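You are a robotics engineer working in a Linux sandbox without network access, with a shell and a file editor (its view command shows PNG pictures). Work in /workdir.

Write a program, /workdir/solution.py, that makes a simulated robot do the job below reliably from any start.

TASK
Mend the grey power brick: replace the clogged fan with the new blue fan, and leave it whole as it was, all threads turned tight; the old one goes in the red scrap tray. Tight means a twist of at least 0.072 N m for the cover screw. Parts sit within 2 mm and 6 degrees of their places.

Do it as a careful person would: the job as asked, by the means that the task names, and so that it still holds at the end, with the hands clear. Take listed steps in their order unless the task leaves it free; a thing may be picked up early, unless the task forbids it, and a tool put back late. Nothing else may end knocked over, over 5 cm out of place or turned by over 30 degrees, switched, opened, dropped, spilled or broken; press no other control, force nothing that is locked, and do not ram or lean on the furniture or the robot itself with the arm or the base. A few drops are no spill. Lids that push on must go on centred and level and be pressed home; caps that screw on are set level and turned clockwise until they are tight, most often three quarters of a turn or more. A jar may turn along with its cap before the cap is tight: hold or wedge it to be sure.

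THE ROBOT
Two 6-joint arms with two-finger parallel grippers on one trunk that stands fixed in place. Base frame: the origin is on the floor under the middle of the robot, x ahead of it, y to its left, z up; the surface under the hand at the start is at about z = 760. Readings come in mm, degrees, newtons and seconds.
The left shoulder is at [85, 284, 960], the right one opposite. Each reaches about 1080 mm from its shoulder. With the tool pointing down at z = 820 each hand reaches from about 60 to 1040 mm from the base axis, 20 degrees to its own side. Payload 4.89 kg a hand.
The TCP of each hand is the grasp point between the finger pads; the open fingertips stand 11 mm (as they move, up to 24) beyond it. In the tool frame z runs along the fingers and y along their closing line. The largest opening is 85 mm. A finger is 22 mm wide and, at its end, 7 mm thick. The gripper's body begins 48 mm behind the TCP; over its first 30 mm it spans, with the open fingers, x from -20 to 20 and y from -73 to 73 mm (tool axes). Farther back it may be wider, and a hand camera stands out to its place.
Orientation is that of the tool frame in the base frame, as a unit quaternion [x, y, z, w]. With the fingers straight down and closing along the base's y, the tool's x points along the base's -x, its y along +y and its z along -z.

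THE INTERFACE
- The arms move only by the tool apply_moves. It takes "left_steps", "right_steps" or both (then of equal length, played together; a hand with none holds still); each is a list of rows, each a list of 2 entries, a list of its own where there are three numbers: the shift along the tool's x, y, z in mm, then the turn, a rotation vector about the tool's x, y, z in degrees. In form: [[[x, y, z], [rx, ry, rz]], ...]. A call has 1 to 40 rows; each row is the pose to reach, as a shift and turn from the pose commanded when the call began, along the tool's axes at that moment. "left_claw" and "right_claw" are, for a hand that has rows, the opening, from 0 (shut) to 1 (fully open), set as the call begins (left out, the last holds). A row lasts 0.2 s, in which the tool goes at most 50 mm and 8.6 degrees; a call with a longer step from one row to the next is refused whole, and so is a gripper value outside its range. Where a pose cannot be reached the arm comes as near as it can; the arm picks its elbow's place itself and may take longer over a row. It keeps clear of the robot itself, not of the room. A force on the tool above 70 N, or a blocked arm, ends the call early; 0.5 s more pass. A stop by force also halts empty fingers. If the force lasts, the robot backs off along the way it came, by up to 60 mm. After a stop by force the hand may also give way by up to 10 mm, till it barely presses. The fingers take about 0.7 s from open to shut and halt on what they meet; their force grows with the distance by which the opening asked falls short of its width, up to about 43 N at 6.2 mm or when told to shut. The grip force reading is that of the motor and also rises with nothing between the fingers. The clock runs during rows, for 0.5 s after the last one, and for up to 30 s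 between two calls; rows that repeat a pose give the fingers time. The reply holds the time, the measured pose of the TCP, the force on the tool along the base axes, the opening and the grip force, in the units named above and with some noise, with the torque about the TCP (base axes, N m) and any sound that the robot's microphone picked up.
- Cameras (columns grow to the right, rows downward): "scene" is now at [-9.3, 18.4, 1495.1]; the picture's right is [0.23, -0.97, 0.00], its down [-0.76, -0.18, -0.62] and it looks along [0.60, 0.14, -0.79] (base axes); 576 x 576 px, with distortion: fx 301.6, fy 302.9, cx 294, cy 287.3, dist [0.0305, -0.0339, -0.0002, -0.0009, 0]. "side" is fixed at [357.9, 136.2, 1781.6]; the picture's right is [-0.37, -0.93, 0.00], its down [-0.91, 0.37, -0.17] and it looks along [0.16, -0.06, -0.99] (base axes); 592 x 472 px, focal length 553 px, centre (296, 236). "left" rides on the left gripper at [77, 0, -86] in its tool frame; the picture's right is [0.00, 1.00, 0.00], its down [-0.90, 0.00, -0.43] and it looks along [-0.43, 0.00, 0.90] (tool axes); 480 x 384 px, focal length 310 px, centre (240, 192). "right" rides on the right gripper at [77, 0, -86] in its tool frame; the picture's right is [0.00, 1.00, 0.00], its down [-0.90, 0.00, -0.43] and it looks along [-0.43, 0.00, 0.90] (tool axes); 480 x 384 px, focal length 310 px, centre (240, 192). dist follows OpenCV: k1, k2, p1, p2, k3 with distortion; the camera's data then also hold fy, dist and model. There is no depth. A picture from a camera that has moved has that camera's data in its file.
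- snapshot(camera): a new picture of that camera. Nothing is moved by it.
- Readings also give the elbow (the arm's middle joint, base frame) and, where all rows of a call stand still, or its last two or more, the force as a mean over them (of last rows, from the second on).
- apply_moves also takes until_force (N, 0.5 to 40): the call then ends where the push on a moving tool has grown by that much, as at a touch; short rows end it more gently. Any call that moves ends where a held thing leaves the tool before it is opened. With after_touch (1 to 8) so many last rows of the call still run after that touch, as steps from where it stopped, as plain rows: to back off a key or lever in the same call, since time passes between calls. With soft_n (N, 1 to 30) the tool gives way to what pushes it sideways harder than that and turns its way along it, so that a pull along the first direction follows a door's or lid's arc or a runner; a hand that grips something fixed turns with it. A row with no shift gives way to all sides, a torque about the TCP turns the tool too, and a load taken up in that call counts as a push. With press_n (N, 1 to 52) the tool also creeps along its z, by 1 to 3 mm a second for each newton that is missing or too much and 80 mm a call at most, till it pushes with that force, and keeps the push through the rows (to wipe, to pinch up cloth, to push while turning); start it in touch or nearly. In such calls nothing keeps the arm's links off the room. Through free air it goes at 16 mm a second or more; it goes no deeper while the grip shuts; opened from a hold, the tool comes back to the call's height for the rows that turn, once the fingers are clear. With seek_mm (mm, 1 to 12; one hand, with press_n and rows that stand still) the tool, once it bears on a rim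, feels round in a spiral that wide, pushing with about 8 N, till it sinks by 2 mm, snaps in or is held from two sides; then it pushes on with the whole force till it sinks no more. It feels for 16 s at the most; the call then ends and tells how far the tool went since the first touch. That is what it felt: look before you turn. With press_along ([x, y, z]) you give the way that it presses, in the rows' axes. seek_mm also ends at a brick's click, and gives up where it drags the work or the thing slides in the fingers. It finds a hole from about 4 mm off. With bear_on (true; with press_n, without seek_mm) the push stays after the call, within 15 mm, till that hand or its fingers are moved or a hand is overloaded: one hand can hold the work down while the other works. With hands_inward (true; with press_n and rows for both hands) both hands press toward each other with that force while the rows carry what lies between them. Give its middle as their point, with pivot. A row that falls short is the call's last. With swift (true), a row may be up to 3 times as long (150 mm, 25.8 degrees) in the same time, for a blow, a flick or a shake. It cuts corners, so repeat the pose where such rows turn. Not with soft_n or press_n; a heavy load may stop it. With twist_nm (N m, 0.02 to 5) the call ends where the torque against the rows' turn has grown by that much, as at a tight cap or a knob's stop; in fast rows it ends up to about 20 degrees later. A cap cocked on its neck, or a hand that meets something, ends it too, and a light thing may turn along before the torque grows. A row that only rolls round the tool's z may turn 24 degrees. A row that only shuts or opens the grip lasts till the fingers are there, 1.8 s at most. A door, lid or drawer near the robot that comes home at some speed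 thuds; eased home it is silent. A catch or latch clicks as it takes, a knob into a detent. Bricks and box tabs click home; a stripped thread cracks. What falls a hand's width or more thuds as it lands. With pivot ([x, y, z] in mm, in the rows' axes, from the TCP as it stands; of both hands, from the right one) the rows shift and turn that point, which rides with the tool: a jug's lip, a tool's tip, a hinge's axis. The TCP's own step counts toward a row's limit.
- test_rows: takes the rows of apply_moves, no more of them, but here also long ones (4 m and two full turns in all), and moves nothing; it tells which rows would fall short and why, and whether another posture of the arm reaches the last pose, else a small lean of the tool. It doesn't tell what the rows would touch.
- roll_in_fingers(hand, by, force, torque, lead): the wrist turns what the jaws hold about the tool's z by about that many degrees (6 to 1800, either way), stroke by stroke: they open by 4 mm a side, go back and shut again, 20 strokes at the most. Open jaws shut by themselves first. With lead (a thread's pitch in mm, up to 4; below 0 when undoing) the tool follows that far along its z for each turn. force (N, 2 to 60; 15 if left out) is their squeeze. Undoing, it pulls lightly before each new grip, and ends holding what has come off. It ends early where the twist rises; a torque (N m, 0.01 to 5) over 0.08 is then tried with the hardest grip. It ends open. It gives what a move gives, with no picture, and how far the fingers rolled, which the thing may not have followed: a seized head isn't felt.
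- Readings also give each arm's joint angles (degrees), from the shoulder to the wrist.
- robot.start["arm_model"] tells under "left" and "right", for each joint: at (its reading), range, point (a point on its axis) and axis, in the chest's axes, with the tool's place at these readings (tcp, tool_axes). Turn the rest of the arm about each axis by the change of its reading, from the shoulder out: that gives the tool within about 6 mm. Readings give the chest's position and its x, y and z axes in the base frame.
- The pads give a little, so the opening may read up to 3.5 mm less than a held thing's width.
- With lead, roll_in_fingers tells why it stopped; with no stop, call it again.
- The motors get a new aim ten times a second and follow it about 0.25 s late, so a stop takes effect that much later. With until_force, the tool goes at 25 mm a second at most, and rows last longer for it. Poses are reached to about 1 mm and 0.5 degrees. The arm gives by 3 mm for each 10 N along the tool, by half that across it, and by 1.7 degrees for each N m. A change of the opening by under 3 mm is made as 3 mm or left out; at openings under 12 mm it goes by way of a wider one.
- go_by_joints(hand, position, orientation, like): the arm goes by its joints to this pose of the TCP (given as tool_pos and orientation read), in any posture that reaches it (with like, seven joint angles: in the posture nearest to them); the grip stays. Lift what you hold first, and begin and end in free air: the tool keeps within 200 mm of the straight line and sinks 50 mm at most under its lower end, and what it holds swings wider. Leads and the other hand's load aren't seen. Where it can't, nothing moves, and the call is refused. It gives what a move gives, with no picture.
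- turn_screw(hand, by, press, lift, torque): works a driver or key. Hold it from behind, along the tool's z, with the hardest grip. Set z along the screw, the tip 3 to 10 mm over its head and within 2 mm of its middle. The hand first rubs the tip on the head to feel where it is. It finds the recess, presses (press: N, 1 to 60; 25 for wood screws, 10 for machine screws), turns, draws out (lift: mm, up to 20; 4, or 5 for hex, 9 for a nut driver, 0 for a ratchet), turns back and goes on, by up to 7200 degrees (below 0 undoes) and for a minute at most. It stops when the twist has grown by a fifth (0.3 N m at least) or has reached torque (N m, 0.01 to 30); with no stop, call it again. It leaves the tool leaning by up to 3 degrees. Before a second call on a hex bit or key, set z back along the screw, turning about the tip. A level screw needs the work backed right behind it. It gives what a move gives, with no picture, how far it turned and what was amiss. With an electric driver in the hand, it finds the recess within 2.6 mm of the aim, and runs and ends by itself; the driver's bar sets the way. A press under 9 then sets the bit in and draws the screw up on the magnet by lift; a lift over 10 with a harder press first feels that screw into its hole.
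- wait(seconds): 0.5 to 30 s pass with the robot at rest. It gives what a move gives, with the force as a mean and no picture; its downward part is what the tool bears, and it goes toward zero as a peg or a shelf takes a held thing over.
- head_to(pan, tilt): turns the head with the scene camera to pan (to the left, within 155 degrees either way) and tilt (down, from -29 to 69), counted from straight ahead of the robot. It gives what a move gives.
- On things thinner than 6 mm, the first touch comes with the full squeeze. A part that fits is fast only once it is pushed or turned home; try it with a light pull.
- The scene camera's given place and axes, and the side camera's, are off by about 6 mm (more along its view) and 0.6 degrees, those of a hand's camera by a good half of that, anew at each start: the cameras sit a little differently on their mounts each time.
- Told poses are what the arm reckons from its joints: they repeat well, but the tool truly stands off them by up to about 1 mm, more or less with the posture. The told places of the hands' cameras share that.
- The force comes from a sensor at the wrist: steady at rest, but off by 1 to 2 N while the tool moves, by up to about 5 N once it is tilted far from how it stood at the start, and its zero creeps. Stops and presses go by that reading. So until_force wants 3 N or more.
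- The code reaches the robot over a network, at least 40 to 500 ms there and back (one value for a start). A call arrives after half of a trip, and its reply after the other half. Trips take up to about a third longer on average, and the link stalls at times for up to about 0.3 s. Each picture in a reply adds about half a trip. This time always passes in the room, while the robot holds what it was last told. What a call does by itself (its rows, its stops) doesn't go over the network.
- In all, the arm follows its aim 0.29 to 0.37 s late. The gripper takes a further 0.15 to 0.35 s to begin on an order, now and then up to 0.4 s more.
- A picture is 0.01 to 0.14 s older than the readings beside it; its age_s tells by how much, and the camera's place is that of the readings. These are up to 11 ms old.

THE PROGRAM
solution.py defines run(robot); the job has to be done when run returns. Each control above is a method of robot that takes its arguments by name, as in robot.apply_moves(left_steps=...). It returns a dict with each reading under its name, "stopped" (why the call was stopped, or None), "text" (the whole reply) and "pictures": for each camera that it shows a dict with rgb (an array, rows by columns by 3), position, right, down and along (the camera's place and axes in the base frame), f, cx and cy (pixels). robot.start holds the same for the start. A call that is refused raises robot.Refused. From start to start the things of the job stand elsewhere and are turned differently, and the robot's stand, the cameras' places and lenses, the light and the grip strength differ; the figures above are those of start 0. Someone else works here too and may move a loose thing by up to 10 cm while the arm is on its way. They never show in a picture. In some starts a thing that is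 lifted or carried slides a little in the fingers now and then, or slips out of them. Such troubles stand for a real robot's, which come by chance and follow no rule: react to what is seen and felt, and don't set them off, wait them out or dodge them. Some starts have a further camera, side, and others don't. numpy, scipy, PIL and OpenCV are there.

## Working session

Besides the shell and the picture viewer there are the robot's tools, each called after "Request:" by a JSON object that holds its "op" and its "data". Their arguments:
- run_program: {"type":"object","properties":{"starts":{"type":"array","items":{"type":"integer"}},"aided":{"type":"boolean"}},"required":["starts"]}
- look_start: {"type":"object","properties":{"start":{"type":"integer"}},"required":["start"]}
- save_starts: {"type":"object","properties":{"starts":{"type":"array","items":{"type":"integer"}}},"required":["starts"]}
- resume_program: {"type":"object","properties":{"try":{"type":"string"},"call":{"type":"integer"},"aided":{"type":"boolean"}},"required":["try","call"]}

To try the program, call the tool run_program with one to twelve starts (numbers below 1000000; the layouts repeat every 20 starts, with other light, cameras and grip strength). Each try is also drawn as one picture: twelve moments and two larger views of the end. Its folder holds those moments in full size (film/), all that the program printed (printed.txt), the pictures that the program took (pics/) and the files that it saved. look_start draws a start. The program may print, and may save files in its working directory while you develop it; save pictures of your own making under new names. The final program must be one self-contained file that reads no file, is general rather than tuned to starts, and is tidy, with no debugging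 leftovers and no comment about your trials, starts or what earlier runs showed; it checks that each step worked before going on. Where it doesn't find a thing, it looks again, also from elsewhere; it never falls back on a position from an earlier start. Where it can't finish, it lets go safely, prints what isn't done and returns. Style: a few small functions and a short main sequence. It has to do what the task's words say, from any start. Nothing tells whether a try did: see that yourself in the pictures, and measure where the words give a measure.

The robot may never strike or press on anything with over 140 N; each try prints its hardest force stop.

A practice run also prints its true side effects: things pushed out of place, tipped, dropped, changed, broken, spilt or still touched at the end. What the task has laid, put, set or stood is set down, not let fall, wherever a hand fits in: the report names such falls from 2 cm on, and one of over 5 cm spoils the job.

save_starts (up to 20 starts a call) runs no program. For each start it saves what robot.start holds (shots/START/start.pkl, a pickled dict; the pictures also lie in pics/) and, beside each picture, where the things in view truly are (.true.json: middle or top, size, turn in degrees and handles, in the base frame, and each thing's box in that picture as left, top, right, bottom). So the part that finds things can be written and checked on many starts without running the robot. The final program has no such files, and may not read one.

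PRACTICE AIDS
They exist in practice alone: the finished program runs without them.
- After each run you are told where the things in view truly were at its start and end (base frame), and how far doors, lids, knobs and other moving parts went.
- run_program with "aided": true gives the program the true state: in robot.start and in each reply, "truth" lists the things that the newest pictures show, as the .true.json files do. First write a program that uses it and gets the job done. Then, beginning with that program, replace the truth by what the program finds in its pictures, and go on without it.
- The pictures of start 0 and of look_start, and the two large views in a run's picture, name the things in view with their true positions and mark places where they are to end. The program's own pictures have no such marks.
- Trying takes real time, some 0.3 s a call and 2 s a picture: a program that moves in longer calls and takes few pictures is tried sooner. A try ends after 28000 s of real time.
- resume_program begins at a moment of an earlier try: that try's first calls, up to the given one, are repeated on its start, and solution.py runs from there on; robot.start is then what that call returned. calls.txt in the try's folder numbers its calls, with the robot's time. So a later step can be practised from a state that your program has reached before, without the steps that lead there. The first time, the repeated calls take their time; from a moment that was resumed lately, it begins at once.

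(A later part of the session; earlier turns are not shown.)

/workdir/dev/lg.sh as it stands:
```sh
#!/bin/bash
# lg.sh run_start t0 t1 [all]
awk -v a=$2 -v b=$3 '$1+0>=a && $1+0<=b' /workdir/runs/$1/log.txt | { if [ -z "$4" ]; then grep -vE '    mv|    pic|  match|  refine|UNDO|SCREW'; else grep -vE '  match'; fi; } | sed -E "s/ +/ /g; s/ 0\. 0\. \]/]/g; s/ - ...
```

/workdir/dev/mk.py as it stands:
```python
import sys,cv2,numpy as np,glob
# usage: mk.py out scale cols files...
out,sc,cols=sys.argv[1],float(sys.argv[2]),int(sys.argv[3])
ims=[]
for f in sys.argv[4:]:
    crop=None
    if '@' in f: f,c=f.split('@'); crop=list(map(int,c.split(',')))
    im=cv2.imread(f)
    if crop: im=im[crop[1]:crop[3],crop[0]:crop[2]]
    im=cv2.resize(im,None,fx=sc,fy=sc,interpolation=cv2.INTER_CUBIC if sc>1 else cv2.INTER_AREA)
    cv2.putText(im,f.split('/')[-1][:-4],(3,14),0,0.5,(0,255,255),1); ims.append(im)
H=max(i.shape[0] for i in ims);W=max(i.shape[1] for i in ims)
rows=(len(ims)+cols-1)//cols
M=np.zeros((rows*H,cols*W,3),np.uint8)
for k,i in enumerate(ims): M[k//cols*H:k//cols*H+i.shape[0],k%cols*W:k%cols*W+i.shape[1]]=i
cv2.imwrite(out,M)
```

Request:
{"op": "run_program", "data": {"starts": [10,12,14,16], "aided": true}}

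```text
start 10: the program ran to its end; ended at 649 s after 348 calls; force stops 0; side effects: none; picture: runs/050_start10/film.png
truly, at the start (base frame, mm): grey power brick middle [669.0, 68.0, 777.0], turned -150.0 degrees; new blue fan middle [777.0, 274.0, 765.0], turned -29.0 degrees; brick cover middle [669.0, 68.0, 797.0], turned -150.0 degrees; cover screw middle [725.0, 123.0, 799.0], turned -150.0 degrees; cover screw middle [745.0, 88.0, 799.0], turned -150.0 degrees; cover screw middle [593.0, 47.0, 799.0], turned -150.0 degrees; cover screw middle [614.0, 12.0, 799.0], turned -150.0 degrees; scrap top [399.0, -59.0, 764.0], turned -104.0 degrees; cleaning cloth middle [588.0, -308.0, 761.0], its own corners [[576.0, -194.0, 761.0], [477.0, -317.0, 761.0], [598.0, -417.0, 761.0], [697.0, -294.0, 761.0]], 100% lying open; laptop power button middle [761.0, -126.0, 769.0], slid to -0.0 (shut 0.0, open 2.0); laptop lid middle [913.0, -202.0, 881.0], turned to 108.1 degrees (shut 0.0, open 125.0); cross screwdriver middle [542.0, 89.0, 775.0], turned -139.0 degrees; pen middle [682.0, -399.0, 765.0], turned -127.0 degrees; stapler arm middle [784.0, -418.0, 801.0], turned to -0.0 degrees (shut 0.0, open 9.0); stapler middle [785.0, -417.0, 776.0], turned -123.0 degrees; red scrap tray middle [399.0, -59.0, 771.0], turned -104.0 degrees
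truly, at the end (base frame, mm): grey power brick middle [634.0, 70.0, 777.0], turned -29.0 degrees; new blue fan middle [777.0, 274.0, 765.0], turned -29.0 degrees; brick cover middle [675.0, 134.0, 770.0], turned -38.0 degrees; air hood middle [658.0, 56.0, 799.0], turned -29.0 degrees; cover screw middle [603.0, 165.0, 773.0], turned 53.0 degrees; cover screw middle [628.0, 197.0, 773.0], turned 177.0 degrees; cover screw middle [723.0, 72.0, 773.0], turned -147.0 degrees; cover screw middle [748.0, 103.0, 773.0], turned -32.0 degrees; clogged fan middle [665.0, 53.0, 795.0], turned -29.0 degrees; scrap top [399.0, -59.0, 764.0], turned -104.0 degrees; cross screwdriver middle [523.0, 80.0, 775.0], turned -113.0 degrees; parts dish middle [937.0, 138.0, 770.0], turned -135.0 degrees; laptop middle [921.0, -56.0, 768.0], turned 177.0 degrees; kitchen scale tare button middle [473.0, -791.0, 719.0], slid to -0.0 (shut 0.0, open 2.0); laptop lid middle [913.0, -202.0, 881.0], turned to 108.1 degrees (shut 0.0, open 125.0)
truly, parts that move: laptop power button slides from 0 (shut) to 2 (open) mm: -0 at the start, -0 to -0 on the way, -0 at the end; laptop lid turns from 0 (shut) to 125 (open) degrees: 108.1 at the start, 108.1 to 108.1 on the way, 108.1 at the end; stapler arm turns from 0 (shut) to 9 (open) degrees: -0 at the start, -0 to -0 on the way, -0 at the end; kitchen scale tare button slides from 0 (shut) to 2 (open) mm: -0 at the start, -0 to -0 on the way, -0 at the end
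FAILED in cycles 643.3 Trouble('the cover could not be put in place')

start 12: the program ran to its end; ended at 1569 s after 782 calls; force stops 0; side effects: none; picture: runs/050_start12/film.png
truly, at the start (base frame, mm): grey power brick middle [783.0, 151.0, 777.0], turned -141.0 degrees; new blue fan middle [615.0, 32.0, 765.0], turned -89.0 degrees; brick cover middle [783.0, 151.0, 797.0], turned -141.0 degrees; cover screw middle [712.0, 119.0, 799.0], turned -141.0 degrees; scrap top [458.0, -114.0, 764.0], turned 171.0 degrees; cleaning cloth middle [623.0, -343.0, 761.0], its own corners [[611.0, -229.0, 761.0], [513.0, -352.0, 761.0], [634.0, -452.0, 761.0], [732.0, -330.0, 761.0]], 100% lying open; laptop power button middle [796.0, -161.0, 769.0], slid to -0.0 (shut 0.0, open 2.0); cross screwdriver middle [606.0, 129.0, 775.0], turned -142.0 degrees; laptop lid middle [948.0, -237.0, 881.0], turned to 108.1 degrees (shut 0.0, open 125.0); pen middle [718.0, -435.0, 765.0], turned -127.0 degrees; red scrap tray middle [458.0, -114.0, 771.0], turned 171.0 degrees; stapler arm middle [820.0, -454.0, 801.0], turned to -0.0 degrees (shut 0.0, open 9.0); stapler middle [820.0, -452.0, 776.0], turned -123.0 degrees; laptop middle [956.0, -92.0, 768.0], turned 177.0 degrees
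truly, at the end (base frame, mm): grey power brick middle [803.0, 177.0, 777.0], turned -2.0 degrees; new blue fan middle [615.0, 32.0, 765.0], turned -89.0 degrees; brick cover middle [803.0, 176.0, 799.0], turned -1.0 degrees; scrap top [458.0, -114.0, 764.0], turned 171.0 degrees; stapler arm middle [820.0, -454.0, 801.0], turned to -0.0 degrees (shut 0.0, open 9.0); stapler middle [820.0, -452.0, 776.0], turned -123.0 degrees; laptop lid middle [949.0, -238.0, 881.0], turned to 108.3 degrees (shut 0.0, open 125.0); pen middle [718.0, -435.0, 765.0], turned -127.0 degrees; letter tray middle [990.0, -650.0, 792.0], turned -135.0 degrees; warranty sheet middle [990.0, -650.0, 764.0], its own corners [[968.0, -475.0, 764.0], [815.0, -628.0, 764.0], [1012.0, -825.0, 764.0], [1165.0, -673.0, 764.0]], 100% lying open; cleaning cloth middle [623.0, -343.0, 761.0], its own corners [[611.0, -229.0, 761.0], [513.0, -352.0, 761.0], [634.0, -452.0, 761.0], [732.0, -330.0, 761.0]], 100% lying open; pen pot middle [1216.0, -580.0, 809.0], turned -135.0 degrees
truly, parts that move: laptop power button slides from 0 (shut) to 2 (open) mm: -0 at the start, -0 to -0 on the way, -0 at the end; laptop lid turns from 0 (shut) to 125 (open) degrees: 108.1 at the start, 108.1 to 108.3 on the way, 108.3 at the end; stapler arm turns from 0 (shut) to 9 (open) degrees: -0 at the start, -0 to -0 on the way, -0 at the end; blower rotor turns from 0 (shut) to 360 (open) degrees: -0 at the start, -0 to -0 on the way, -0 at the end
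FAILED in cycles 1553.8 Trouble('the open case is not to be seen')

start 14: the program ran to its end; ended at 960 s after 565 calls; force stops 0; side effects: none; picture: runs/050_start14/film.png
truly, at the start (base frame, mm): grey power brick middle [706.0, 53.0, 777.0], turned -138.0 degrees; new blue fan middle [579.0, -47.0, 765.0], turned 113.0 degrees; brick cover middle [706.0, 53.0, 797.0], turned -138.0 degrees; cover screw middle [750.0, 118.0, 799.0], turned -138.0 degrees; cover screw middle [776.0, 88.0, 799.0], turned -138.0 degrees; cover screw middle [636.0, 18.0, 799.0], turned -138.0 degrees; cover screw middle [662.0, -12.0, 799.0], turned -138.0 degrees; scrap top [438.0, -80.0, 764.0], turned 125.0 degrees; cleaning cloth middle [623.0, -343.0, 761.0], its own corners [[611.0, -229.0, 761.0], [513.0, -352.0, 761.0], [633.0, -453.0, 761.0], [732.0, -330.0, 761.0]], 100% lying open; cross screwdriver middle [623.0, 115.0, 775.0], turned -149.0 degrees; laptop power button middle [796.0, -161.0, 769.0], slid to -0.0 (shut 0.0, open 2.0); red scrap tray middle [438.0, -80.0, 771.0], turned 125.0 degrees; pen middle [718.0, -435.0, 765.0], turned -127.0 degrees; laptop lid middle [948.0, -237.0, 881.0], turned to 108.1 degrees (shut 0.0, open 125.0); stapler arm middle [819.0, -454.0, 801.0], turned to -0.0 degrees (shut 0.0, open 9.0); stapler middle [820.0, -453.0, 776.0], turned -123.0 degrees
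truly, at the end (base frame, mm): grey power brick middle [685.0, 7.0, 777.0], turned -161.0 degrees; new blue fan middle [575.0, -72.0, 765.0], turned 97.0 degrees; brick cover middle [777.0, 324.0, 771.0], turned 96.0 degrees; air hood middle [659.0, -2.0, 799.0], turned -161.0 degrees; cover screw middle [804.0, 250.0, 773.0], turned 168.0 degrees; cover screw middle [764.0, 246.0, 773.0], turned 13.0 degrees; cover screw middle [795.0, 402.0, 771.0], turned -43.0 degrees; cover screw middle [751.0, 398.0, 771.0], turned -12.0 degrees; clogged fan middle [652.0, -4.0, 795.0], turned -161.0 degrees; scrap top [438.0, -80.0, 764.0], turned 125.0 degrees; cross screwdriver middle [582.0, 107.0, 775.0], turned -100.0 degrees; parts dish middle [972.0, 103.0, 770.0], turned -135.0 degrees; yellow cloth middle [1084.0, 452.0, 774.0], its own corners [[1142.0, 494.0, 761.0], [1059.0, 482.0, 761.0], [991.0, 364.0, 761.0], [1193.0, 442.0, 761.0]], 26% lying open
truly, parts that move: laptop power button slides from 0 (shut) to 2 (open) mm: -0 at the start, -0 to -0 on the way, -0 at the end; laptop lid turns from 0 (shut) to 125 (open) degrees: 108.1 at the start, 108.1 to 108.1 on the way, 108.1 at the end; stapler arm turns from 0 (shut) to 9 (open) degrees: -0 at the start, -0 to -0 on the way, -0 at the end; blower rotor turns from 0 (shut) to 360 (open) degrees: -0 at the start, -0 to -0 on the way, -0 at the end
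FAILED in cycles 956.6 Trouble('the cover could not be put in place')

start 16: the program ran to its end; ended at 841 s after 443 calls; force stops 0; side effects: none; picture: runs/050_start16/film.png
truly, at the start (base frame, mm): grey power brick middle [767.0, 108.0, 777.0], turned -121.0 degrees; new blue fan middle [657.0, -23.0, 765.0], turned 98.0 degrees; brick cover middle [767.0, 108.0, 797.0], turned -121.0 degrees; cover screw middle [790.0, 183.0, 799.0], turned -121.0 degrees; cover screw middle [711.0, 53.0, 799.0], turned -121.0 degrees; cover screw middle [745.0, 32.0, 799.0], turned -121.0 degrees; scrap top [462.0, -152.0, 764.0], turned -143.0 degrees; red scrap tray middle [462.0, -152.0, 771.0], turned -143.0 degrees; cleaning cloth middle [623.0, -343.0, 761.0], its own corners [[611.0, -229.0, 761.0], [513.0, -352.0, 761.0], [634.0, -452.0, 761.0], [732.0, -330.0, 761.0]], 100% lying open; cross screwdriver middle [574.0, 103.0, 775.0], turned -138.0 degrees; laptop power button middle [796.0, -161.0, 769.0], slid to -0.0 (shut 0.0, open 2.0); pen middle [718.0, -435.0, 765.0], turned -127.0 degrees; laptop lid middle [948.0, -237.0, 881.0], turned to 108.1 degrees (shut 0.0, open 125.0)
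truly, at the end (base frame, mm): grey power brick middle [735.0, 97.0, 777.0], turned -17.0 degrees; new blue fan middle [657.0, -23.0, 765.0], turned 98.0 degrees; brick cover middle [735.0, 97.0, 797.0], turned -17.0 degrees; cover screw middle [656.0, 101.0, 802.0], turned -47.0 degrees; cover screw middle [668.0, 139.0, 802.0], turned 37.0 degrees; cover screw middle [801.0, 56.0, 808.0], turned 177.0 degrees; cover screw middle [813.0, 94.0, 802.0], turned 143.0 degrees; scrap top [462.0, -152.0, 764.0], turned -143.0 degrees; parts dish middle [972.0, 103.0, 770.0], turned -135.0 degrees; laptop middle [956.0, -92.0, 768.0], turned 177.0 degrees; cross screwdriver middle [574.0, 103.0, 775.0], turned -138.0 degrees; laptop lid middle [948.0, -237.0, 881.0], turned to 108.1 degrees (shut 0.0, open 125.0)
truly, parts that move: laptop power button slides from 0 (shut) to 2 (open) mm: -0 at the start, -0 to -0 on the way, -0 at the end; laptop lid turns from 0 (shut) to 125 (open) degrees: 108.1 at the start, 108.1 to 108.1 on the way, 108.1 at the end; blower rotor turns from 0 (shut) to 360 (open) degrees: -0 at the start, -0 to -0 on the way, -0 at the end
FAILED in cycles 837.5 Trouble('the fingers do not get round a screw')
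```

```bash
cd /workdir; for s in 10 12 14 16; do echo == $s; grep -E "RESULT|PRE|AFTER|take_out|RAISED|rescue|=====" runs/050_start$s/log.txt | sed -E 's/ +/ /g' | cut -c1-230; done
```

```text
== 10
 0.0 #0 ===== survey real 0 
 37.6 #37 ===== make_room real 47 wer brick [669.0, 68.0, 777.0] -150.0 0 | blue fan [777.0, 274.0, 765.0] -29.0 0 | ick cover [669.0, 68.0, 797.0] -150.0 0 | ver screw [725.0, 123.0, 799.0] -150.0 0 | ver screw [745.0, 88.0, 799.
 37.6 #37 ===== get_bearings real 47 wer brick [669.0, 68.0, 777.0] -150.0 0 | blue fan [777.0, 274.0, 765.0] -29.0 0 | ick cover [669.0, 68.0, 797.0] -150.0 0 | ver screw [725.0, 123.0, 799.0] -150.0 0 | ver screw [745.0, 88.0, 7
 61.0 #57 ===== undo_screws real 78 wer brick [669.0, 68.0, 777.0] -150.0 0 | blue fan [777.0, 274.0, 765.0] -29.0 0 | ick cover [669.0, 68.0, 797.0] -150.0 0 | ver screw [725.0, 123.0, 799.0] -150.0 0 | ver screw [745.0, 88.0, 79
 283.6 #133 ===== cycles real 513 wer brick [669.0, 67.0, 777.0] -150.0 0 | blue fan [777.0, 274.0, 765.0] -29.0 0 | ick cover [669.0, 67.0, 797.0] -150.0 0 | ver screw [725.0, 121.0, 802.0] 53.0 0 | ver screw [745.0, 86.0, 802.0]
 298.4 #139 take_out (cover) -> left
 330.3 #159 PRE [669.0, 66.0, 777.0]-150.0(0 0 47 t0) (76 -20 49 t0) (76 20 49 t0)
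 335.8 #164 RESULT A off 0.7 dir -14 gap 6.9 F -1.0 h [-0. -0. 0.1 -0.2] kick 0.3 0.2 [669.0, 67.0, 777.0]-151.0(0 1 37 t0) (-75 -20 42 t0) (-76 19 42 t0) (76 -19 42 t0) (77 20 42 t0)
 429.3 #218 take_out (cover) -> left
 469.1 #242 PRE [670.0, 72.0, 777.0]-109.0(0 0 47 t0) (-76 -22 48 t0) (-76 18 48 t0) (75 21 48 t0)
 474.7 #247 RESULT B off 0.7 dir -52 gap 1.9 F 2.6 h [-0.3 -0.4 -0.2 -0.4] kick 1.0 0.1 [669.0, 72.0, 777.0]-109.0(0 0 37 t0) (-77 -20 42 t0) (-77 20 42 t0) (75 -19 42 t0) (75 21 42 t0)
 571.0 #303 take_out (cover) -> left
 572.9 #304 carry (left [693.41 182.27 780.92 301.09 0. 0. ]) RAISED Slipped(array([681.81, 160.64, 828.25, 307.13, 0. , 0. ]))
 572.9 #304 put_aside (left) RAISED Slipped(array([681.81, 160.64, 828.25, 307.13, 0. , 0. ]))
 575.9 #306 rescue (cover) -> None
 589.6 #314 rescue (cover) -> None
 603.6 #322 rescue (cover) -> None
 616.7 #330 rescue (cover) -> None
 630.1 #338 rescue (cover) -> None
 643.3 #346 rescue (cover) -> None
 648.9 #348 ===== end wer brick [634.0, 70.0, 777.0] -29.0 0 | blue fan [777.0, 274.0, 765.0] -29.0 0 | ick cover [675.0, 134.0, 770.0] -38.0 0 | air hood [658.0, 56.0, 799.0] -29.0 0 | ver screw [603.0, 165.0, 773.0] 53.0 0 | ver
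== 12
 0.0 #0 ===== survey real 0 
 48.6 #37 ===== make_room real 53 wer brick [783.0, 151.0, 777.0] -141.0 0 | blue fan [615.0, 32.0, 765.0] -89.0 0 | ick cover [783.0, 151.0, 797.0] -141.0 0 | ver screw [829.0, 215.0, 799.0] -141.0 0 | ver screw [855.0, 184.0, 79
 48.6 #37 ===== get_bearings real 53 wer brick [783.0, 151.0, 777.0] -141.0 0 | blue fan [615.0, 32.0, 765.0] -89.0 0 | ick cover [783.0, 151.0, 797.0] -141.0 0 | ver screw [829.0, 215.0, 799.0] -141.0 0 | ver screw [855.0, 184.0,
 76.7 #57 ===== undo_screws real 85 wer brick [783.0, 151.0, 777.0] -141.0 0 | blue fan [615.0, 32.0, 765.0] -89.0 0 | ick cover [783.0, 151.0, 797.0] -141.0 0 | ver screw [829.0, 215.0, 799.0] -141.0 0 | ver screw [855.0, 184.0, 
 313.4 #133 ===== cycles real 582 wer brick [786.0, 153.0, 777.0] -140.0 0 | blue fan [615.0, 32.0, 765.0] -89.0 0 | ick cover [786.0, 154.0, 797.0] -140.0 0 | ver screw [831.0, 217.0, 802.0] 67.0 0 | ver screw [857.0, 187.0, 802.
 329.5 #139 take_out (cover) -> left
 364.7 #159 PRE [786.0, 153.0, 777.0]-140.0(0 0 47 t0) (-76 -21 48 t0) (-77 19 48 t0) (76 -20 49 t0) (75 22 49 t0)
 370.7 #164 RESULT A off 0.7 dir -85 gap 6.9 F 0.1 h [-0.3 0.2 -0.3 0.1] kick 0.1 -0.2 [786.0, 153.0, 777.0]-140.0(0 0 37 t0) (-76 -21 42 t0) (-76 20 42 t0) (76 -20 42 t0) (76 20 42 t0)
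 472.1 #218 take_out (cover) -> left
 508.1 #238 PRE [826.0, 140.0, 777.0]-92.0(-0 1 47 t0) (-76 -20 49 t0) (-77 20 49 t0) (76 -18 48 t0) (75 22 48 t0)
 514.0 #243 RESULT B off 0.7 dir -24 gap 0.5 F 0.1 h [-0.4 -0.1 -0.3 -0.2] kick 0.5 -0.0 [827.0, 140.0, 777.0]-92.0(0 0 37 t0) (-75 -21 42 t0) (-76 19 42 t0) (77 -19 42 t0) (76 21 42 t0)
 631.3 #305 take_out (cover) -> left
 665.8 #325 PRE [823.0, 100.0, 777.0]53.0(0 0 47 t0) (-76 -21 48 t0) (-76 19 48 t0) (77 -19 49 t0) (77 21 49 t0)
 671.8 #330 RESULT A off 0.7 dir -24 gap 6.8 F -0.5 h [ 0. -0.5 -0.1 -0.4] kick 0.2 0.3 [823.0, 100.0, 777.0]53.0(0 0 37 t0) (-76 -21 42 t0) (-76 19 42 t0) (76 -20 42 t0) (76 21 42 t0)
 780.6 #382 take_out (cover) -> left
 823.8 #406 PRE [812.0, 113.0, 777.0]67.0(-1 -1 47 t0) (-77 -20 49 t0) (-76 20 49 t0)
 829.7 #411 RESULT B off 0.7 dir -43 gap 1.7 F 0.8 h [ 0.1 -0.4 0.1 -0.3] kick 0.3 0.0 [812.0, 113.0, 777.0]66.0(0 0 37 t0) (-76 -21 42 t0) (-76 19 42 t0) (77 -20 42 t0) (76 21 42 t0)
 934.2 #465 take_out (cover) -> left
 970.3 #485 PRE [750.0, 121.0, 777.0]115.0(1 -0 46 t0) (-76 -19 48 t0) (-75 21 48 t0) (76 -20 48 t0) (77 20 48 t0)
 976.0 #490 RESULT A off 0.7 dir 19 gap 6.6 F -0.5 h [-0.2 -0.4 -0.4 -0.2] kick 0.1 0.1 [750.0, 121.0, 777.0]115.0(0 0 37 t0) (-76 -20 42 t0) (-76 20 42 t0) (77 -20 42 t0) (76 20 42 t0)
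1090.2 #548 take_out (cover) -> left
1124.2 #568 PRE [784.0, 130.0, 777.0]-163.0(1 -0 47 t0) (-75 -19 48 t0) (-75 20 48 t0) (77 -21 48 t0) (77 19 48 t0)
1130.0 #573 RESULT B off 0.7 dir 76 gap 2.2 F 2.2 h [2.4 0.4 1.3 1.5] kick 0.8 -0.4 [784.0, 129.0, 777.0]-163.0(0 0 39 t2) (-76 -20 42 t0) (-76 20 42 t0) (76 -21 43 t7) (76 21 42 t0)
1217.6 #622 AFTER-UNDO [812.0, 116.0, 777.0]-112.0(0 0 37 t0) (-76 -21 42 t0) (-77 19 42 t0)
1233.5 #628 rescue (cover) -> left
1271.3 #650 PRE [813.0, 116.0, 777.0]-112.0(0 0 47 t0) (-76 -20 48 t0) (76 -21 48 t0) (76 19 48 t0)
1277.4 #655 RESULT B off 0.7 dir 30 gap 1.9 F 2.8 h [2.6 0.2 2.2 0.6] kick 0.5 0.3 [813.0, 116.0, 777.0]-112.0(0 -1 39 t1) (-76 -20 42 t0) (-76 20 42 t0) (76 -20 42 t0) (72 24 43 t1)
1425.5 #734 AFTER-UNDO [803.0, 177.0, 777.0]-2.0(0 -1 39 t1) (-76 -22 42 t0) (-77 19 42 t0)
1429.0 #736 rescue (cover) -> None
1553.8 #780 search (open case) RAISED Trouble('the open case is not to be seen')
1568.6 #782 ===== end wer brick [803.0, 177.0, 777.0] -2.0 0 | blue fan [615.0, 32.0, 765.0] -89.0 0 | ick cover [803.0, 176.0, 799.0] -1.0 1 | tter tray [990.0, -650.0, 792.0] -135.0 0
== 14
 0.0 #0 ===== survey real 0 
 35.3 #36 ===== make_room real 46 wer brick [706.0, 53.0, 777.0] -138.0 0 | blue fan [579.0, -47.0, 765.0] 113.0 0 | ick cover [706.0, 53.0, 797.0] -138.0 0 | ver screw [750.0, 118.0, 799.0] -138.0 0 | ver screw [776.0, 88.0, 799.
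 35.3 #36 ===== get_bearings real 46 wer brick [706.0, 53.0, 777.0] -138.0 0 | blue fan [579.0, -47.0, 765.0] 113.0 0 | ick cover [706.0, 53.0, 797.0] -138.0 0 | ver screw [750.0, 118.0, 799.0] -138.0 0 | ver screw [776.0, 88.0, 7
 58.6 #56 ===== undo_screws real 78 wer brick [706.0, 53.0, 777.0] -138.0 0 | blue fan [579.0, -47.0, 765.0] 113.0 0 | ick cover [706.0, 53.0, 797.0] -138.0 0 | ver screw [750.0, 118.0, 799.0] -138.0 0 | ver screw [776.0, 89.0, 79
 279.8 #132 ===== cycles real 544 wer brick [704.0, 52.0, 777.0] -138.0 0 | blue fan [579.0, -47.0, 765.0] 113.0 0 | ick cover [704.0, 52.0, 797.0] -138.0 0 | ver screw [748.0, 117.0, 802.0] 50.0 0 | ver screw [775.0, 87.0, 802.0]
 294.1 #138 take_out (cover) -> left
 329.3 #160 PRE [704.0, 52.0, 777.0]-138.0(-1 1 46 t0) (-75 -21 48 t0) (-77 19 48 t0) (77 -18 48 t0) (75 22 48 t0)
 334.6 #165 RESULT A off 0.7 dir 80 gap 6.6 F 0.3 h [0.2 0.1 0.2 0.1] kick 0.4 0.3 [705.0, 51.0, 777.0]-138.0(0 0 37 t0) (-76 -20 42 t0) (-76 20 42 t0) (75 -21 42 t0) (76 19 42 t0)
 419.1 #215 take_out (cover) -> left
 452.6 #237 PRE [705.0, 52.0, 777.0]-134.0(-0 -1 46 t1) (-76 -22 47 t1) (-76 18 47 t1) (75 -20 48 t1) (76 19 48 t1)
 458.1 #242 RESULT B off 0.7 dir 64 gap 1.4 F -0.2 h [0.3 0.2 0.3 0.2] kick 0.9 -0.0 [705.0, 53.0, 777.0]-134.0(1 -1 37 t0) (-75 -20 42 t0) (-76 20 42 t0) (77 -20 42 t0) (77 20 42 t0)
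 547.0 #298 take_out (cover) -> left
 576.3 #318 PRE [696.0, 75.0, 777.0]-54.0(0 -1 46 t0) (-75 -21 48 t0) (-76 19 48 t0) (76 -21 48 t0) (77 19 48 t0)
 581.5 #323 RESULT A off 0.7 dir -59 gap 6.5 F -0.7 h [-0.5 -0.1 -0.3 -0.3] kick 0.1 -0.2 [696.0, 75.0, 777.0]-54.0(0 0 37 t0) (-75 -21 42 t0) (-76 19 42 t0) (77 -20 42 t0) (76 20 42 t0)
 676.8 #379 take_out (cover) -> left
 705.7 #399 PRE [658.0, 36.0, 777.0]44.0(-1 -1 46 t0) (-77 -20 47 t0) (-77 20 47 t0) (75 -21 48 t0) (75 19 48 t0)
 711.4 #404 RESULT B off 0.7 dir -2 gap 2.5 F 3.0 h [1.9 2.5 4. 0.3] kick 0.6 -0.1 [658.0, 36.0, 777.0]44.0(0 0 40 t3) (-77 -20 42 t0) (-77 20 42 t0) (76 -26 43 t3) (76 20 42 t0)
 790.7 #457 AFTER-UNDO [685.0, 8.0, 777.0]-161.0(0 1 40 t2) (-75 -19 42 t0) (-76 20 42 t0) (76 -24 43 t2) (76 21 42 t0)
 803.4 #463 rescue (cover) -> left
 862.2 #501 rescue (cover) -> None
 886.6 #517 rescue (cover) -> None
 911.3 #533 rescue (cover) -> None
 934.5 #549 rescue (cover) -> None
 959.9 #565 ===== end wer brick [685.0, 7.0, 777.0] -161.0 0 | blue fan [575.0, -72.0, 765.0] 97.0 0 | ick cover [777.0, 324.0, 771.0] 96.0 1 | ver screw [804.0, 250.0, 773.0] 168.0 0 | ver screw [764.0, 246.0, 773.0] 13.0 0 | ver
== 16
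 0.0 #0 ===== survey real 0 
 39.0 #36 ===== make_room real 50 wer brick [767.0, 108.0, 777.0] -121.0 0 | blue fan [657.0, -23.0, 765.0] 98.0 0 | ick cover [767.0, 108.0, 797.0] -121.0 0 | ver screw [790.0, 183.0, 799.0] -121.0 0 | ver screw [824.0, 162.0, 79
 39.0 #36 ===== get_bearings real 50 wer brick [767.0, 108.0, 777.0] -121.0 0 | blue fan [657.0, -23.0, 765.0] 98.0 0 | ick cover [767.0, 108.0, 797.0] -121.0 0 | ver screw [790.0, 183.0, 799.0] -121.0 0 | ver screw [824.0, 162.0,
 63.3 #56 ===== undo_screws real 81 wer brick [767.0, 108.0, 777.0] -121.0 0 | blue fan [657.0, -23.0, 765.0] 98.0 0 | ick cover [767.0, 108.0, 797.0] -121.0 0 | ver screw [790.0, 183.0, 799.0] -121.0 0 | ver screw [824.0, 162.0, 
 292.3 #132 ===== cycles real 517 wer brick [769.0, 108.0, 777.0] -121.0 0 | blue fan [657.0, -23.0, 765.0] 98.0 0 | ick cover [769.0, 108.0, 797.0] -121.0 0 | ver screw [791.0, 184.0, 802.0] 88.0 0 | ver screw [825.0, 163.0, 802.
 307.7 #138 take_out (cover) -> left
 339.8 #158 PRE [769.0, 108.0, 777.0]-121.0(0 0 46 t0) (-77 -19 48 t0) (76 -21 48 t0) (76 19 48 t0)
 345.4 #163 RESULT A off 0.7 dir 63 gap 6.2 F 0.3 h [0.2 0.7 0.5 0.4] kick 0.7 -0.4 [769.0, 108.0, 777.0]-121.0(0 0 37 t0) (-76 -20 42 t0) (-76 20 42 t0) (76 -20 42 t0) (76 20 42 t0)
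 437.9 #215 take_out (cover) -> left
 470.4 #235 PRE [787.0, 96.0, 777.0]-102.0(0 0 46 t0) (-75 -21 48 t0) (-76 20 47 t0)
 475.9 #240 RESULT B off 0.7 dir 25 gap 2.0 F 1.7 h [0.3 0.7 0.6 0.4] kick 0.7 -0.6 [787.0, 97.0, 777.0]-101.0(-0 1 37 t0) (-76 -20 42 t0) (-76 21 42 t0) (76 -20 42 t0) (77 20 42 t0)
 574.3 #294 take_out (cover) -> left
 607.7 #314 PRE [749.0, 89.0, 777.0]-68.0(0 0 46 t0) (-76 -21 47 t0) (-77 20 47 t0)
 614.2 #319 RESULT A off 0.7 dir 65 gap 6.6 F 0.7 h [2.8 1.2 1. 3.1] kick 1.2 -2.2 [747.0, 89.0, 777.0]-67.0(-1 1 39 t3) (-76 -21 42 t0) (-76 19 42 t0) (77 -16 43 t0) (75 23 43 t0)
 698.6 #366 AFTER-UNDO [724.0, 83.0, 777.0]-30.0(1 0 37 t0) (-75 -19 42 t0) (-76 20 42 t0)
 712.9 #372 rescue (cover) -> left
 749.0 #394 PRE [729.0, 81.0, 777.0]-30.0(-0 1 45 t0) (-76 -20 47 t0) (-76 20 47 t0)
 754.5 #399 RESULT A off 0.7 dir 16 gap 6.6 F -0.2 h [0.1 0.6 0.4 0.3] kick 0.2 0.1 [729.0, 81.0, 777.0]-30.0(0 0 37 t0) (-76 -20 42 t0) (-76 20 42 t0) (76 -16 47 t62) (76 21 42 t0)
 837.5 #441 undo_screw ((76 -20) (150)) RAISED Trouble('the fingers do not get round a screw')
 840.9 #443 ===== end wer brick [735.0, 97.0, 777.0] -17.0 0 | blue fan [657.0, -23.0, 765.0] 98.0 0 | ick cover [735.0, 97.0, 797.0] -17.0 0 | ver screw [656.0, 101.0, 802.0] -47.0 0 | ver screw [668.0, 139.0, 802.0] 37.0 0 | ver
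```

```bash
cd /workdir && awk '$1+0>=335 && $1+0<=430' runs/050_start10/log.txt | grep -E "UNDO|comes_up|locate|claw': 0.0|feel_down|undo_screw" | sed -E "s/ +/ /g; s/'//g" | cut -c1-190; echo; grep -E "UNDO|comes_up" runs/050_start10/log.txt | head -14 | cut -c1-150
```

```text
 335.8 #163 locate (left power brick [668.69 65.11 807.92 209.48 0. 0. ]) -> [668.82 65.37 807.92 209.24 0. 0. ]
 337.3 #166 locate (left power brick [668.82 65.37 807.92 209.24 0. 0. ]) -> [668.58 65.23 807.92 209.14 0. 0. ]
 345.3 #169 feel_down (left 832.13) -> 0.17
 349.6 #171 mv l 8 {left_claw: 0.0} [612.0, 11.2, 833.6] j7 -15.2 F [-0.7, 0.0, -0.2] Tz 0.0 op 8.8 gf 33.5 
 349.6 #171 UNDO 150 {} False turned 180 past -109.0 brick -139.0 Tz 0.0 gf 33.5 z 1.3 
 353.7 #174 comes_up () -> True
 355.1 #175 undo_screw ((76 20) (150)) -> None
 358.8 #179 locate (left power brick [668.58 65.23 807.92 209.14 0. 0. ]) -> [655.29 76.84 807.92 220.91 0. 0. ]
 366.3 #182 feel_down (left 832.13) -> 0.27
 370.2 #184 mv l 8 {left_claw: 0.0} [699.2, 141.7, 832.6] j7 -15.3 F [-1.2, -0.7, 0.5] Tz -0.01 op 8.8 gf 33.1 
 370.2 #184 UNDO 150 {} False turned 180 past -117.0 brick -123.0 Tz -0.01 gf 33.1 z 0.2 
 373.6 #187 comes_up () -> True
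 374.9 #188 undo_screw ((-76 -20) (150)) -> None
 380.9 #192 locate (left power brick [655.29 76.84 807.92 220.91 0. 0. ]) -> [674.64 66.27 807.92 236.32 0. 0. ]
 388.4 #195 feel_down (left 832.13) -> 0.17
 392.3 #197 mv l 8 {left_claw: 0.0} [615.8, 14.5, 832.9] j7 -14.8 F [0.0, -0.5, -0.3] Tz 0.0 op 8.8 gf 32.6 
 392.3 #197 UNDO 150 {} False turned 180 past -124.0 brick -113.0 Tz 0.0 gf 32.6 z 0.6 
 396.2 #200 comes_up () -> True
 397.4 #201 undo_screw ((76 -20) (150)) -> None
 399.8 #203 locate (left power brick [674.64 66.27 807.92 236.32 0. 0. ]) -> [664.32 76.31 807.92 247.09 0. 0. ]
 407.3 #206 feel_down (left 832.13) -> 0.27
 411.3 #208 mv l 8 {left_claw: 0.0} [712.4, 138.2, 832.5] j7 -15.2 F [-0.4, 0.3, -0.1] Tz 0.0 op 8.8 gf 32.5 
 411.3 #208 UNDO 150 {} False turned 180 past -123.0 brick -109.0 Tz 0.0 gf 32.5 z 0.1 
 414.6 #211 comes_up () -> True
 415.8 #212 undo_screw ((-76 20) (150)) -> None
 418.4 #214 locate (left power brick [664.32 76.31 807.92 247.09 0. 0. ]) -> [670.4 71.32 807.92 251.38 0. 0. ]
 426.3 #217 mv l 1 {left_claw: 0.0} [670.6, 71.7, 817.1] j7 -90.0 F [-0.2, -0.2, 0.6] Tz 0.0 op 58.0 gf 32.6 

  77.3 #64   UNDO 330 {} False turned 0 past 44.0 brick -150.0 Tz -0.01 gf 32.9 z 1.1 
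  86.0 #66   UNDO 330 {} False turned 0 past 74.0 brick -150.0 Tz -0.01 gf 32.9 z 1.4 
  95.0 #68   UNDO 330 {} False turned 0 past 104.0 brick -150.0 Tz -0.02 gf 32.1 z 1.3 
 103.7 #70   UNDO 330 {} False turned 0 past 137.0 brick -150.0 Tz -0.01 gf 32.4 z 1.1 
 112.5 #72   UNDO 330 {} False turned 0 past 168.0 brick -150.0 Tz -0.01 gf 32.4 z 0.9 
 115.8 #75   comes_up ()  -> True
 133.7 #83   UNDO 330 {} False turned 0 past 32.0 brick -150.0 Tz -0.02 gf 33.3 z 0.8 
 142.3 #85   UNDO 330 {} False turned 0 past 62.0 brick -150.0 Tz -0.02 gf 33.1 z 1.6 
 150.8 #87   UNDO 330 {} False turned 0 past 90.0 brick -150.0 Tz -0.01 gf 33.0 z 1.0 
 159.4 #89   UNDO 330 {} False turned 0 past 123.0 brick -150.0 Tz -0.01 gf 32.3 z 1.0 
 168.0 #91   UNDO 330 {} False turned 0 past 156.0 brick -150.0 Tz -0.01 gf 33.1 z 0.6 
 171.3 #94   comes_up ()  -> True
 189.0 #102  UNDO 330 {} False turned 0 past 42.0 brick -150.0 Tz -0.02 gf 33.3 z 1.0 
 197.6 #104  UNDO 330 {} False turned 0 past 72.0 brick -150.0 Tz -0.02 gf 32.3 z 1.3 
```

```bash
cd /workdir && W=190 dev/lg.sh 050_start10 565 592 all | cut -c1-190
```

```text
 565.7 #301 mv l 12 {until_force: 8} [634.7, 68.7, 817.3] j7 -8.9 F [0.4, 0.3, 0.5] Tz 0.01 op 72.4 gf 0.1 
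 568.0 #302 mv l 1 {claw: 0.0} [634.7, 68.8, 817.5] j7 -8.9 F [-0.4, -0.2, 1.9] Tz -0.01 op 58.0 gf 32.1 
 568.0 #302 grip (left cover [634.57 68.95 807.92 331.09] -28.91) -> True
 571.0 #303 mv l 11 [634.7, 68.7, 838.4] j7 -8.9 F [-0.1, 0.9, -0.8] Tz -0.02 op 58.0 gf 32.5 
 571.0 #303 take_out (cover) -> left
 571.0 #303 free_spot (cover (left left)) -> [693.41 182.27 780.92 301.09]
 572.9 #304 mv l 5 [693.2, 182.5, 837.7] j7 -49.5 F [-0.9, -0.6, 0.0] Tz -0.01 op 0.0 gf 12.7 STOP 5  held thing left the tool; the commanded pose is now the measured one
 572.9 #304 carry (left [693.41 182.27 780.92 301.09]) RAISED Slipped(array([681.81, 160.64, 828.25, 307.13, 0. , 0. ]))
 572.9 #304 put_aside (left) RAISED Slipped(array([681.81, 160.64, 828.25, 307.13, 0. , 0. ]))
 575.9 #305 mv l 7 {swift: 1, claw: 1.0} [711.3, 183.1, 910.7] j7 46.0 F [-0.1, 0.3, -0.6] Tz -0.01 op 85.2 gf 0.1 
 575.9 #306 pic left 350_left.png
 575.9 #306 rescue (cover) -> None
 579.8 #307 mv l 2 {swift: 1} [701.9, 165.6, 845.6] j7 62.1 F [-0.6, -0.8, 0.5] Tz 0.01 op 85.2 gf 0.1 
 579.8 #308 pic left 352_left.png
 579.8 #308 refine (cover [675.65 132.69 780.92 321.61]) -> (0.98 [675.41 132.74 780.62 321.63])
 579.8 #308 locate (left cover [675.65 132.69 780.92 321.61]) -> [675.41 132.74 780.92 321.63]
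 579.8 #309 pic left 353_left.png
 579.8 #309 read_way_round (cover [675.41 132.74 780.92 321.63]) -> [675.41 132.74 780.92 321.63]
 582.7 #310 mv l 6 {swift: 1, claw: 0.847} [675.2, 133.0, 845.0] j7 -24.8 F [-0.2, 0.2, -0.5] Tz -0.01 op 72.0 gf 0.0 
 585.7 #311 mv l 11 {until_force: 8} [675.6, 133.1, 799.6] j7 -24.7 F [0.0, 0.2, 2.1] Tz 0.01 op 72.4 gf 0.7 STOP 11  force on the tool changed by as much as was asked; the commanded pose no
 587.3 #312 mv l 4 {claw: 0.847} [675.3, 133.2, 854.1] j7 -24.6 F [-0.1, 0.0, 0.3] Tz -0.01 op 72.0 gf 0.0 
 587.3 #312 grip (left cover [675.41 132.74 780.92 321.63] -38.37) -> False
 587.3 #312 pick_up (cover left [634.57 68.95 807.92 331.09]) -> None
 589.6 #313 mv l 6 {swift: 1, claw: 1.0} [688.9, 150.4, 909.7] j7 63.5 F [-0.2, 0.4, -0.5] Tz -0.01 op 85.2 gf 0.2 
 589.6 #314 pic left 358_left.png
 589.6 #314 rescue (cover) -> None
```

```bash
cd /workdir && awk '$1+0>=600 && $1+0<=756' runs/050_start16/log.txt | grep -E " pic |UNDO|comes_up|feel_down|undo_screw|rescue|grip|match_askew" | sed -E "s/ +/ /g; s/'//g" | cut -c1-170
```

```text
 601.2 #309 pic left 354_left.png
 604.9 #312 pic left 357_left.png
 614.2 #318 pic left 363_left.png
 614.2 #319 pic left 364_left.png
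 616.0 #321 pic left 366_left.png
 624.5 #324 feel_down (left 831.93) -> 2.57
 628.8 #326 UNDO 150 {} False turned 180 past -151.0 brick -67.0 Tz 0.03 gf 35.4 z 1.3 
 632.9 #329 comes_up () -> True
 634.2 #330 undo_screw ((76 20) (150)) -> None
 636.8 #332 pic left 378_left.png
 645.1 #335 feel_down (left 831.93) -> 0.07
 649.3 #337 UNDO 150 {} False turned 180 past -97.0 brick -68.0 Tz 0.01 gf 35.1 z 0.8 
 653.6 #340 comes_up () -> True
 655.1 #341 undo_screw ((-76 -20) (150)) -> None
 657.8 #343 pic left 390_left.png
 666.5 #346 feel_down (left 831.93) -> 0.07
 670.6 #348 UNDO 150 {} False turned 180 past -2.0 brick -39.0 Tz -0.14 gf 33.3 z 4.6 
 674.8 #351 comes_up () -> True
 676.3 #352 undo_screw ((76 -20) (150)) -> None
 678.9 #354 pic left 401_left.png
 680.9 #356 pic left 403_left.png
 689.3 #359 feel_down (left 831.93) -> 0.17
 693.6 #361 UNDO 150 {} False turned 180 past -124.0 brick -30.0 Tz 0.01 gf 35.0 z 0.5 
 697.2 #364 comes_up () -> True
 698.6 #365 undo_screw ((-76 20) (150)) -> None
 698.6 #366 pic left 414_left.png
 698.6 #366 AFTER-UNDO [724.0, 83.0, 777.0]-30.0(1 0 37 t0) (-75 -19 42 t0) (-76 20 42 t0)
 701.7 #368 pic left 416_left.png
 701.7 #368 match_askew (cover [749.79 89.38 780.72 292.1 0. 0. ]) -> (0.98 [725.21 83.04 808.07 330.12 0.24 -0.35])
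 711.4 #371 grip (left cover [725.21 83.04 808.07 330.12 0.24 -0.35] -29.88) -> True
 712.9 #372 rescue (cover) -> left
 720.3 #375 feel_down (left 789.95) {beyond: 15} -> 0.15
 725.6 #378 pic left 427_left.png
 727.4 #380 pic left 429_left.png
 731.2 #382 pic left 431_left.png
 731.2 #383 pic left 432_left.png
 739.6 #386 grip (left cover [784.83 211.92 780.72 380.52 0. 0. ] 20.52) -> True
 742.6 #389 pic left 438_left.png
 746.1 #392 pic left 441_left.png
 754.5 #398 pic left 447_left.png
 754.5 #399 pic left 448_left.png
```

```bash
cd /workdir && p=runs/050_start16/pics; python dev/mk.py dev/a.png 1.0 3 $p/357_left.png $p/364_left.png $p/378_left.png $p/390_left.png $p/403_left.png $p/416_left.png $p/432_left.png $p/441_left.png $p/448_left.png
```

```text
(no output)
```

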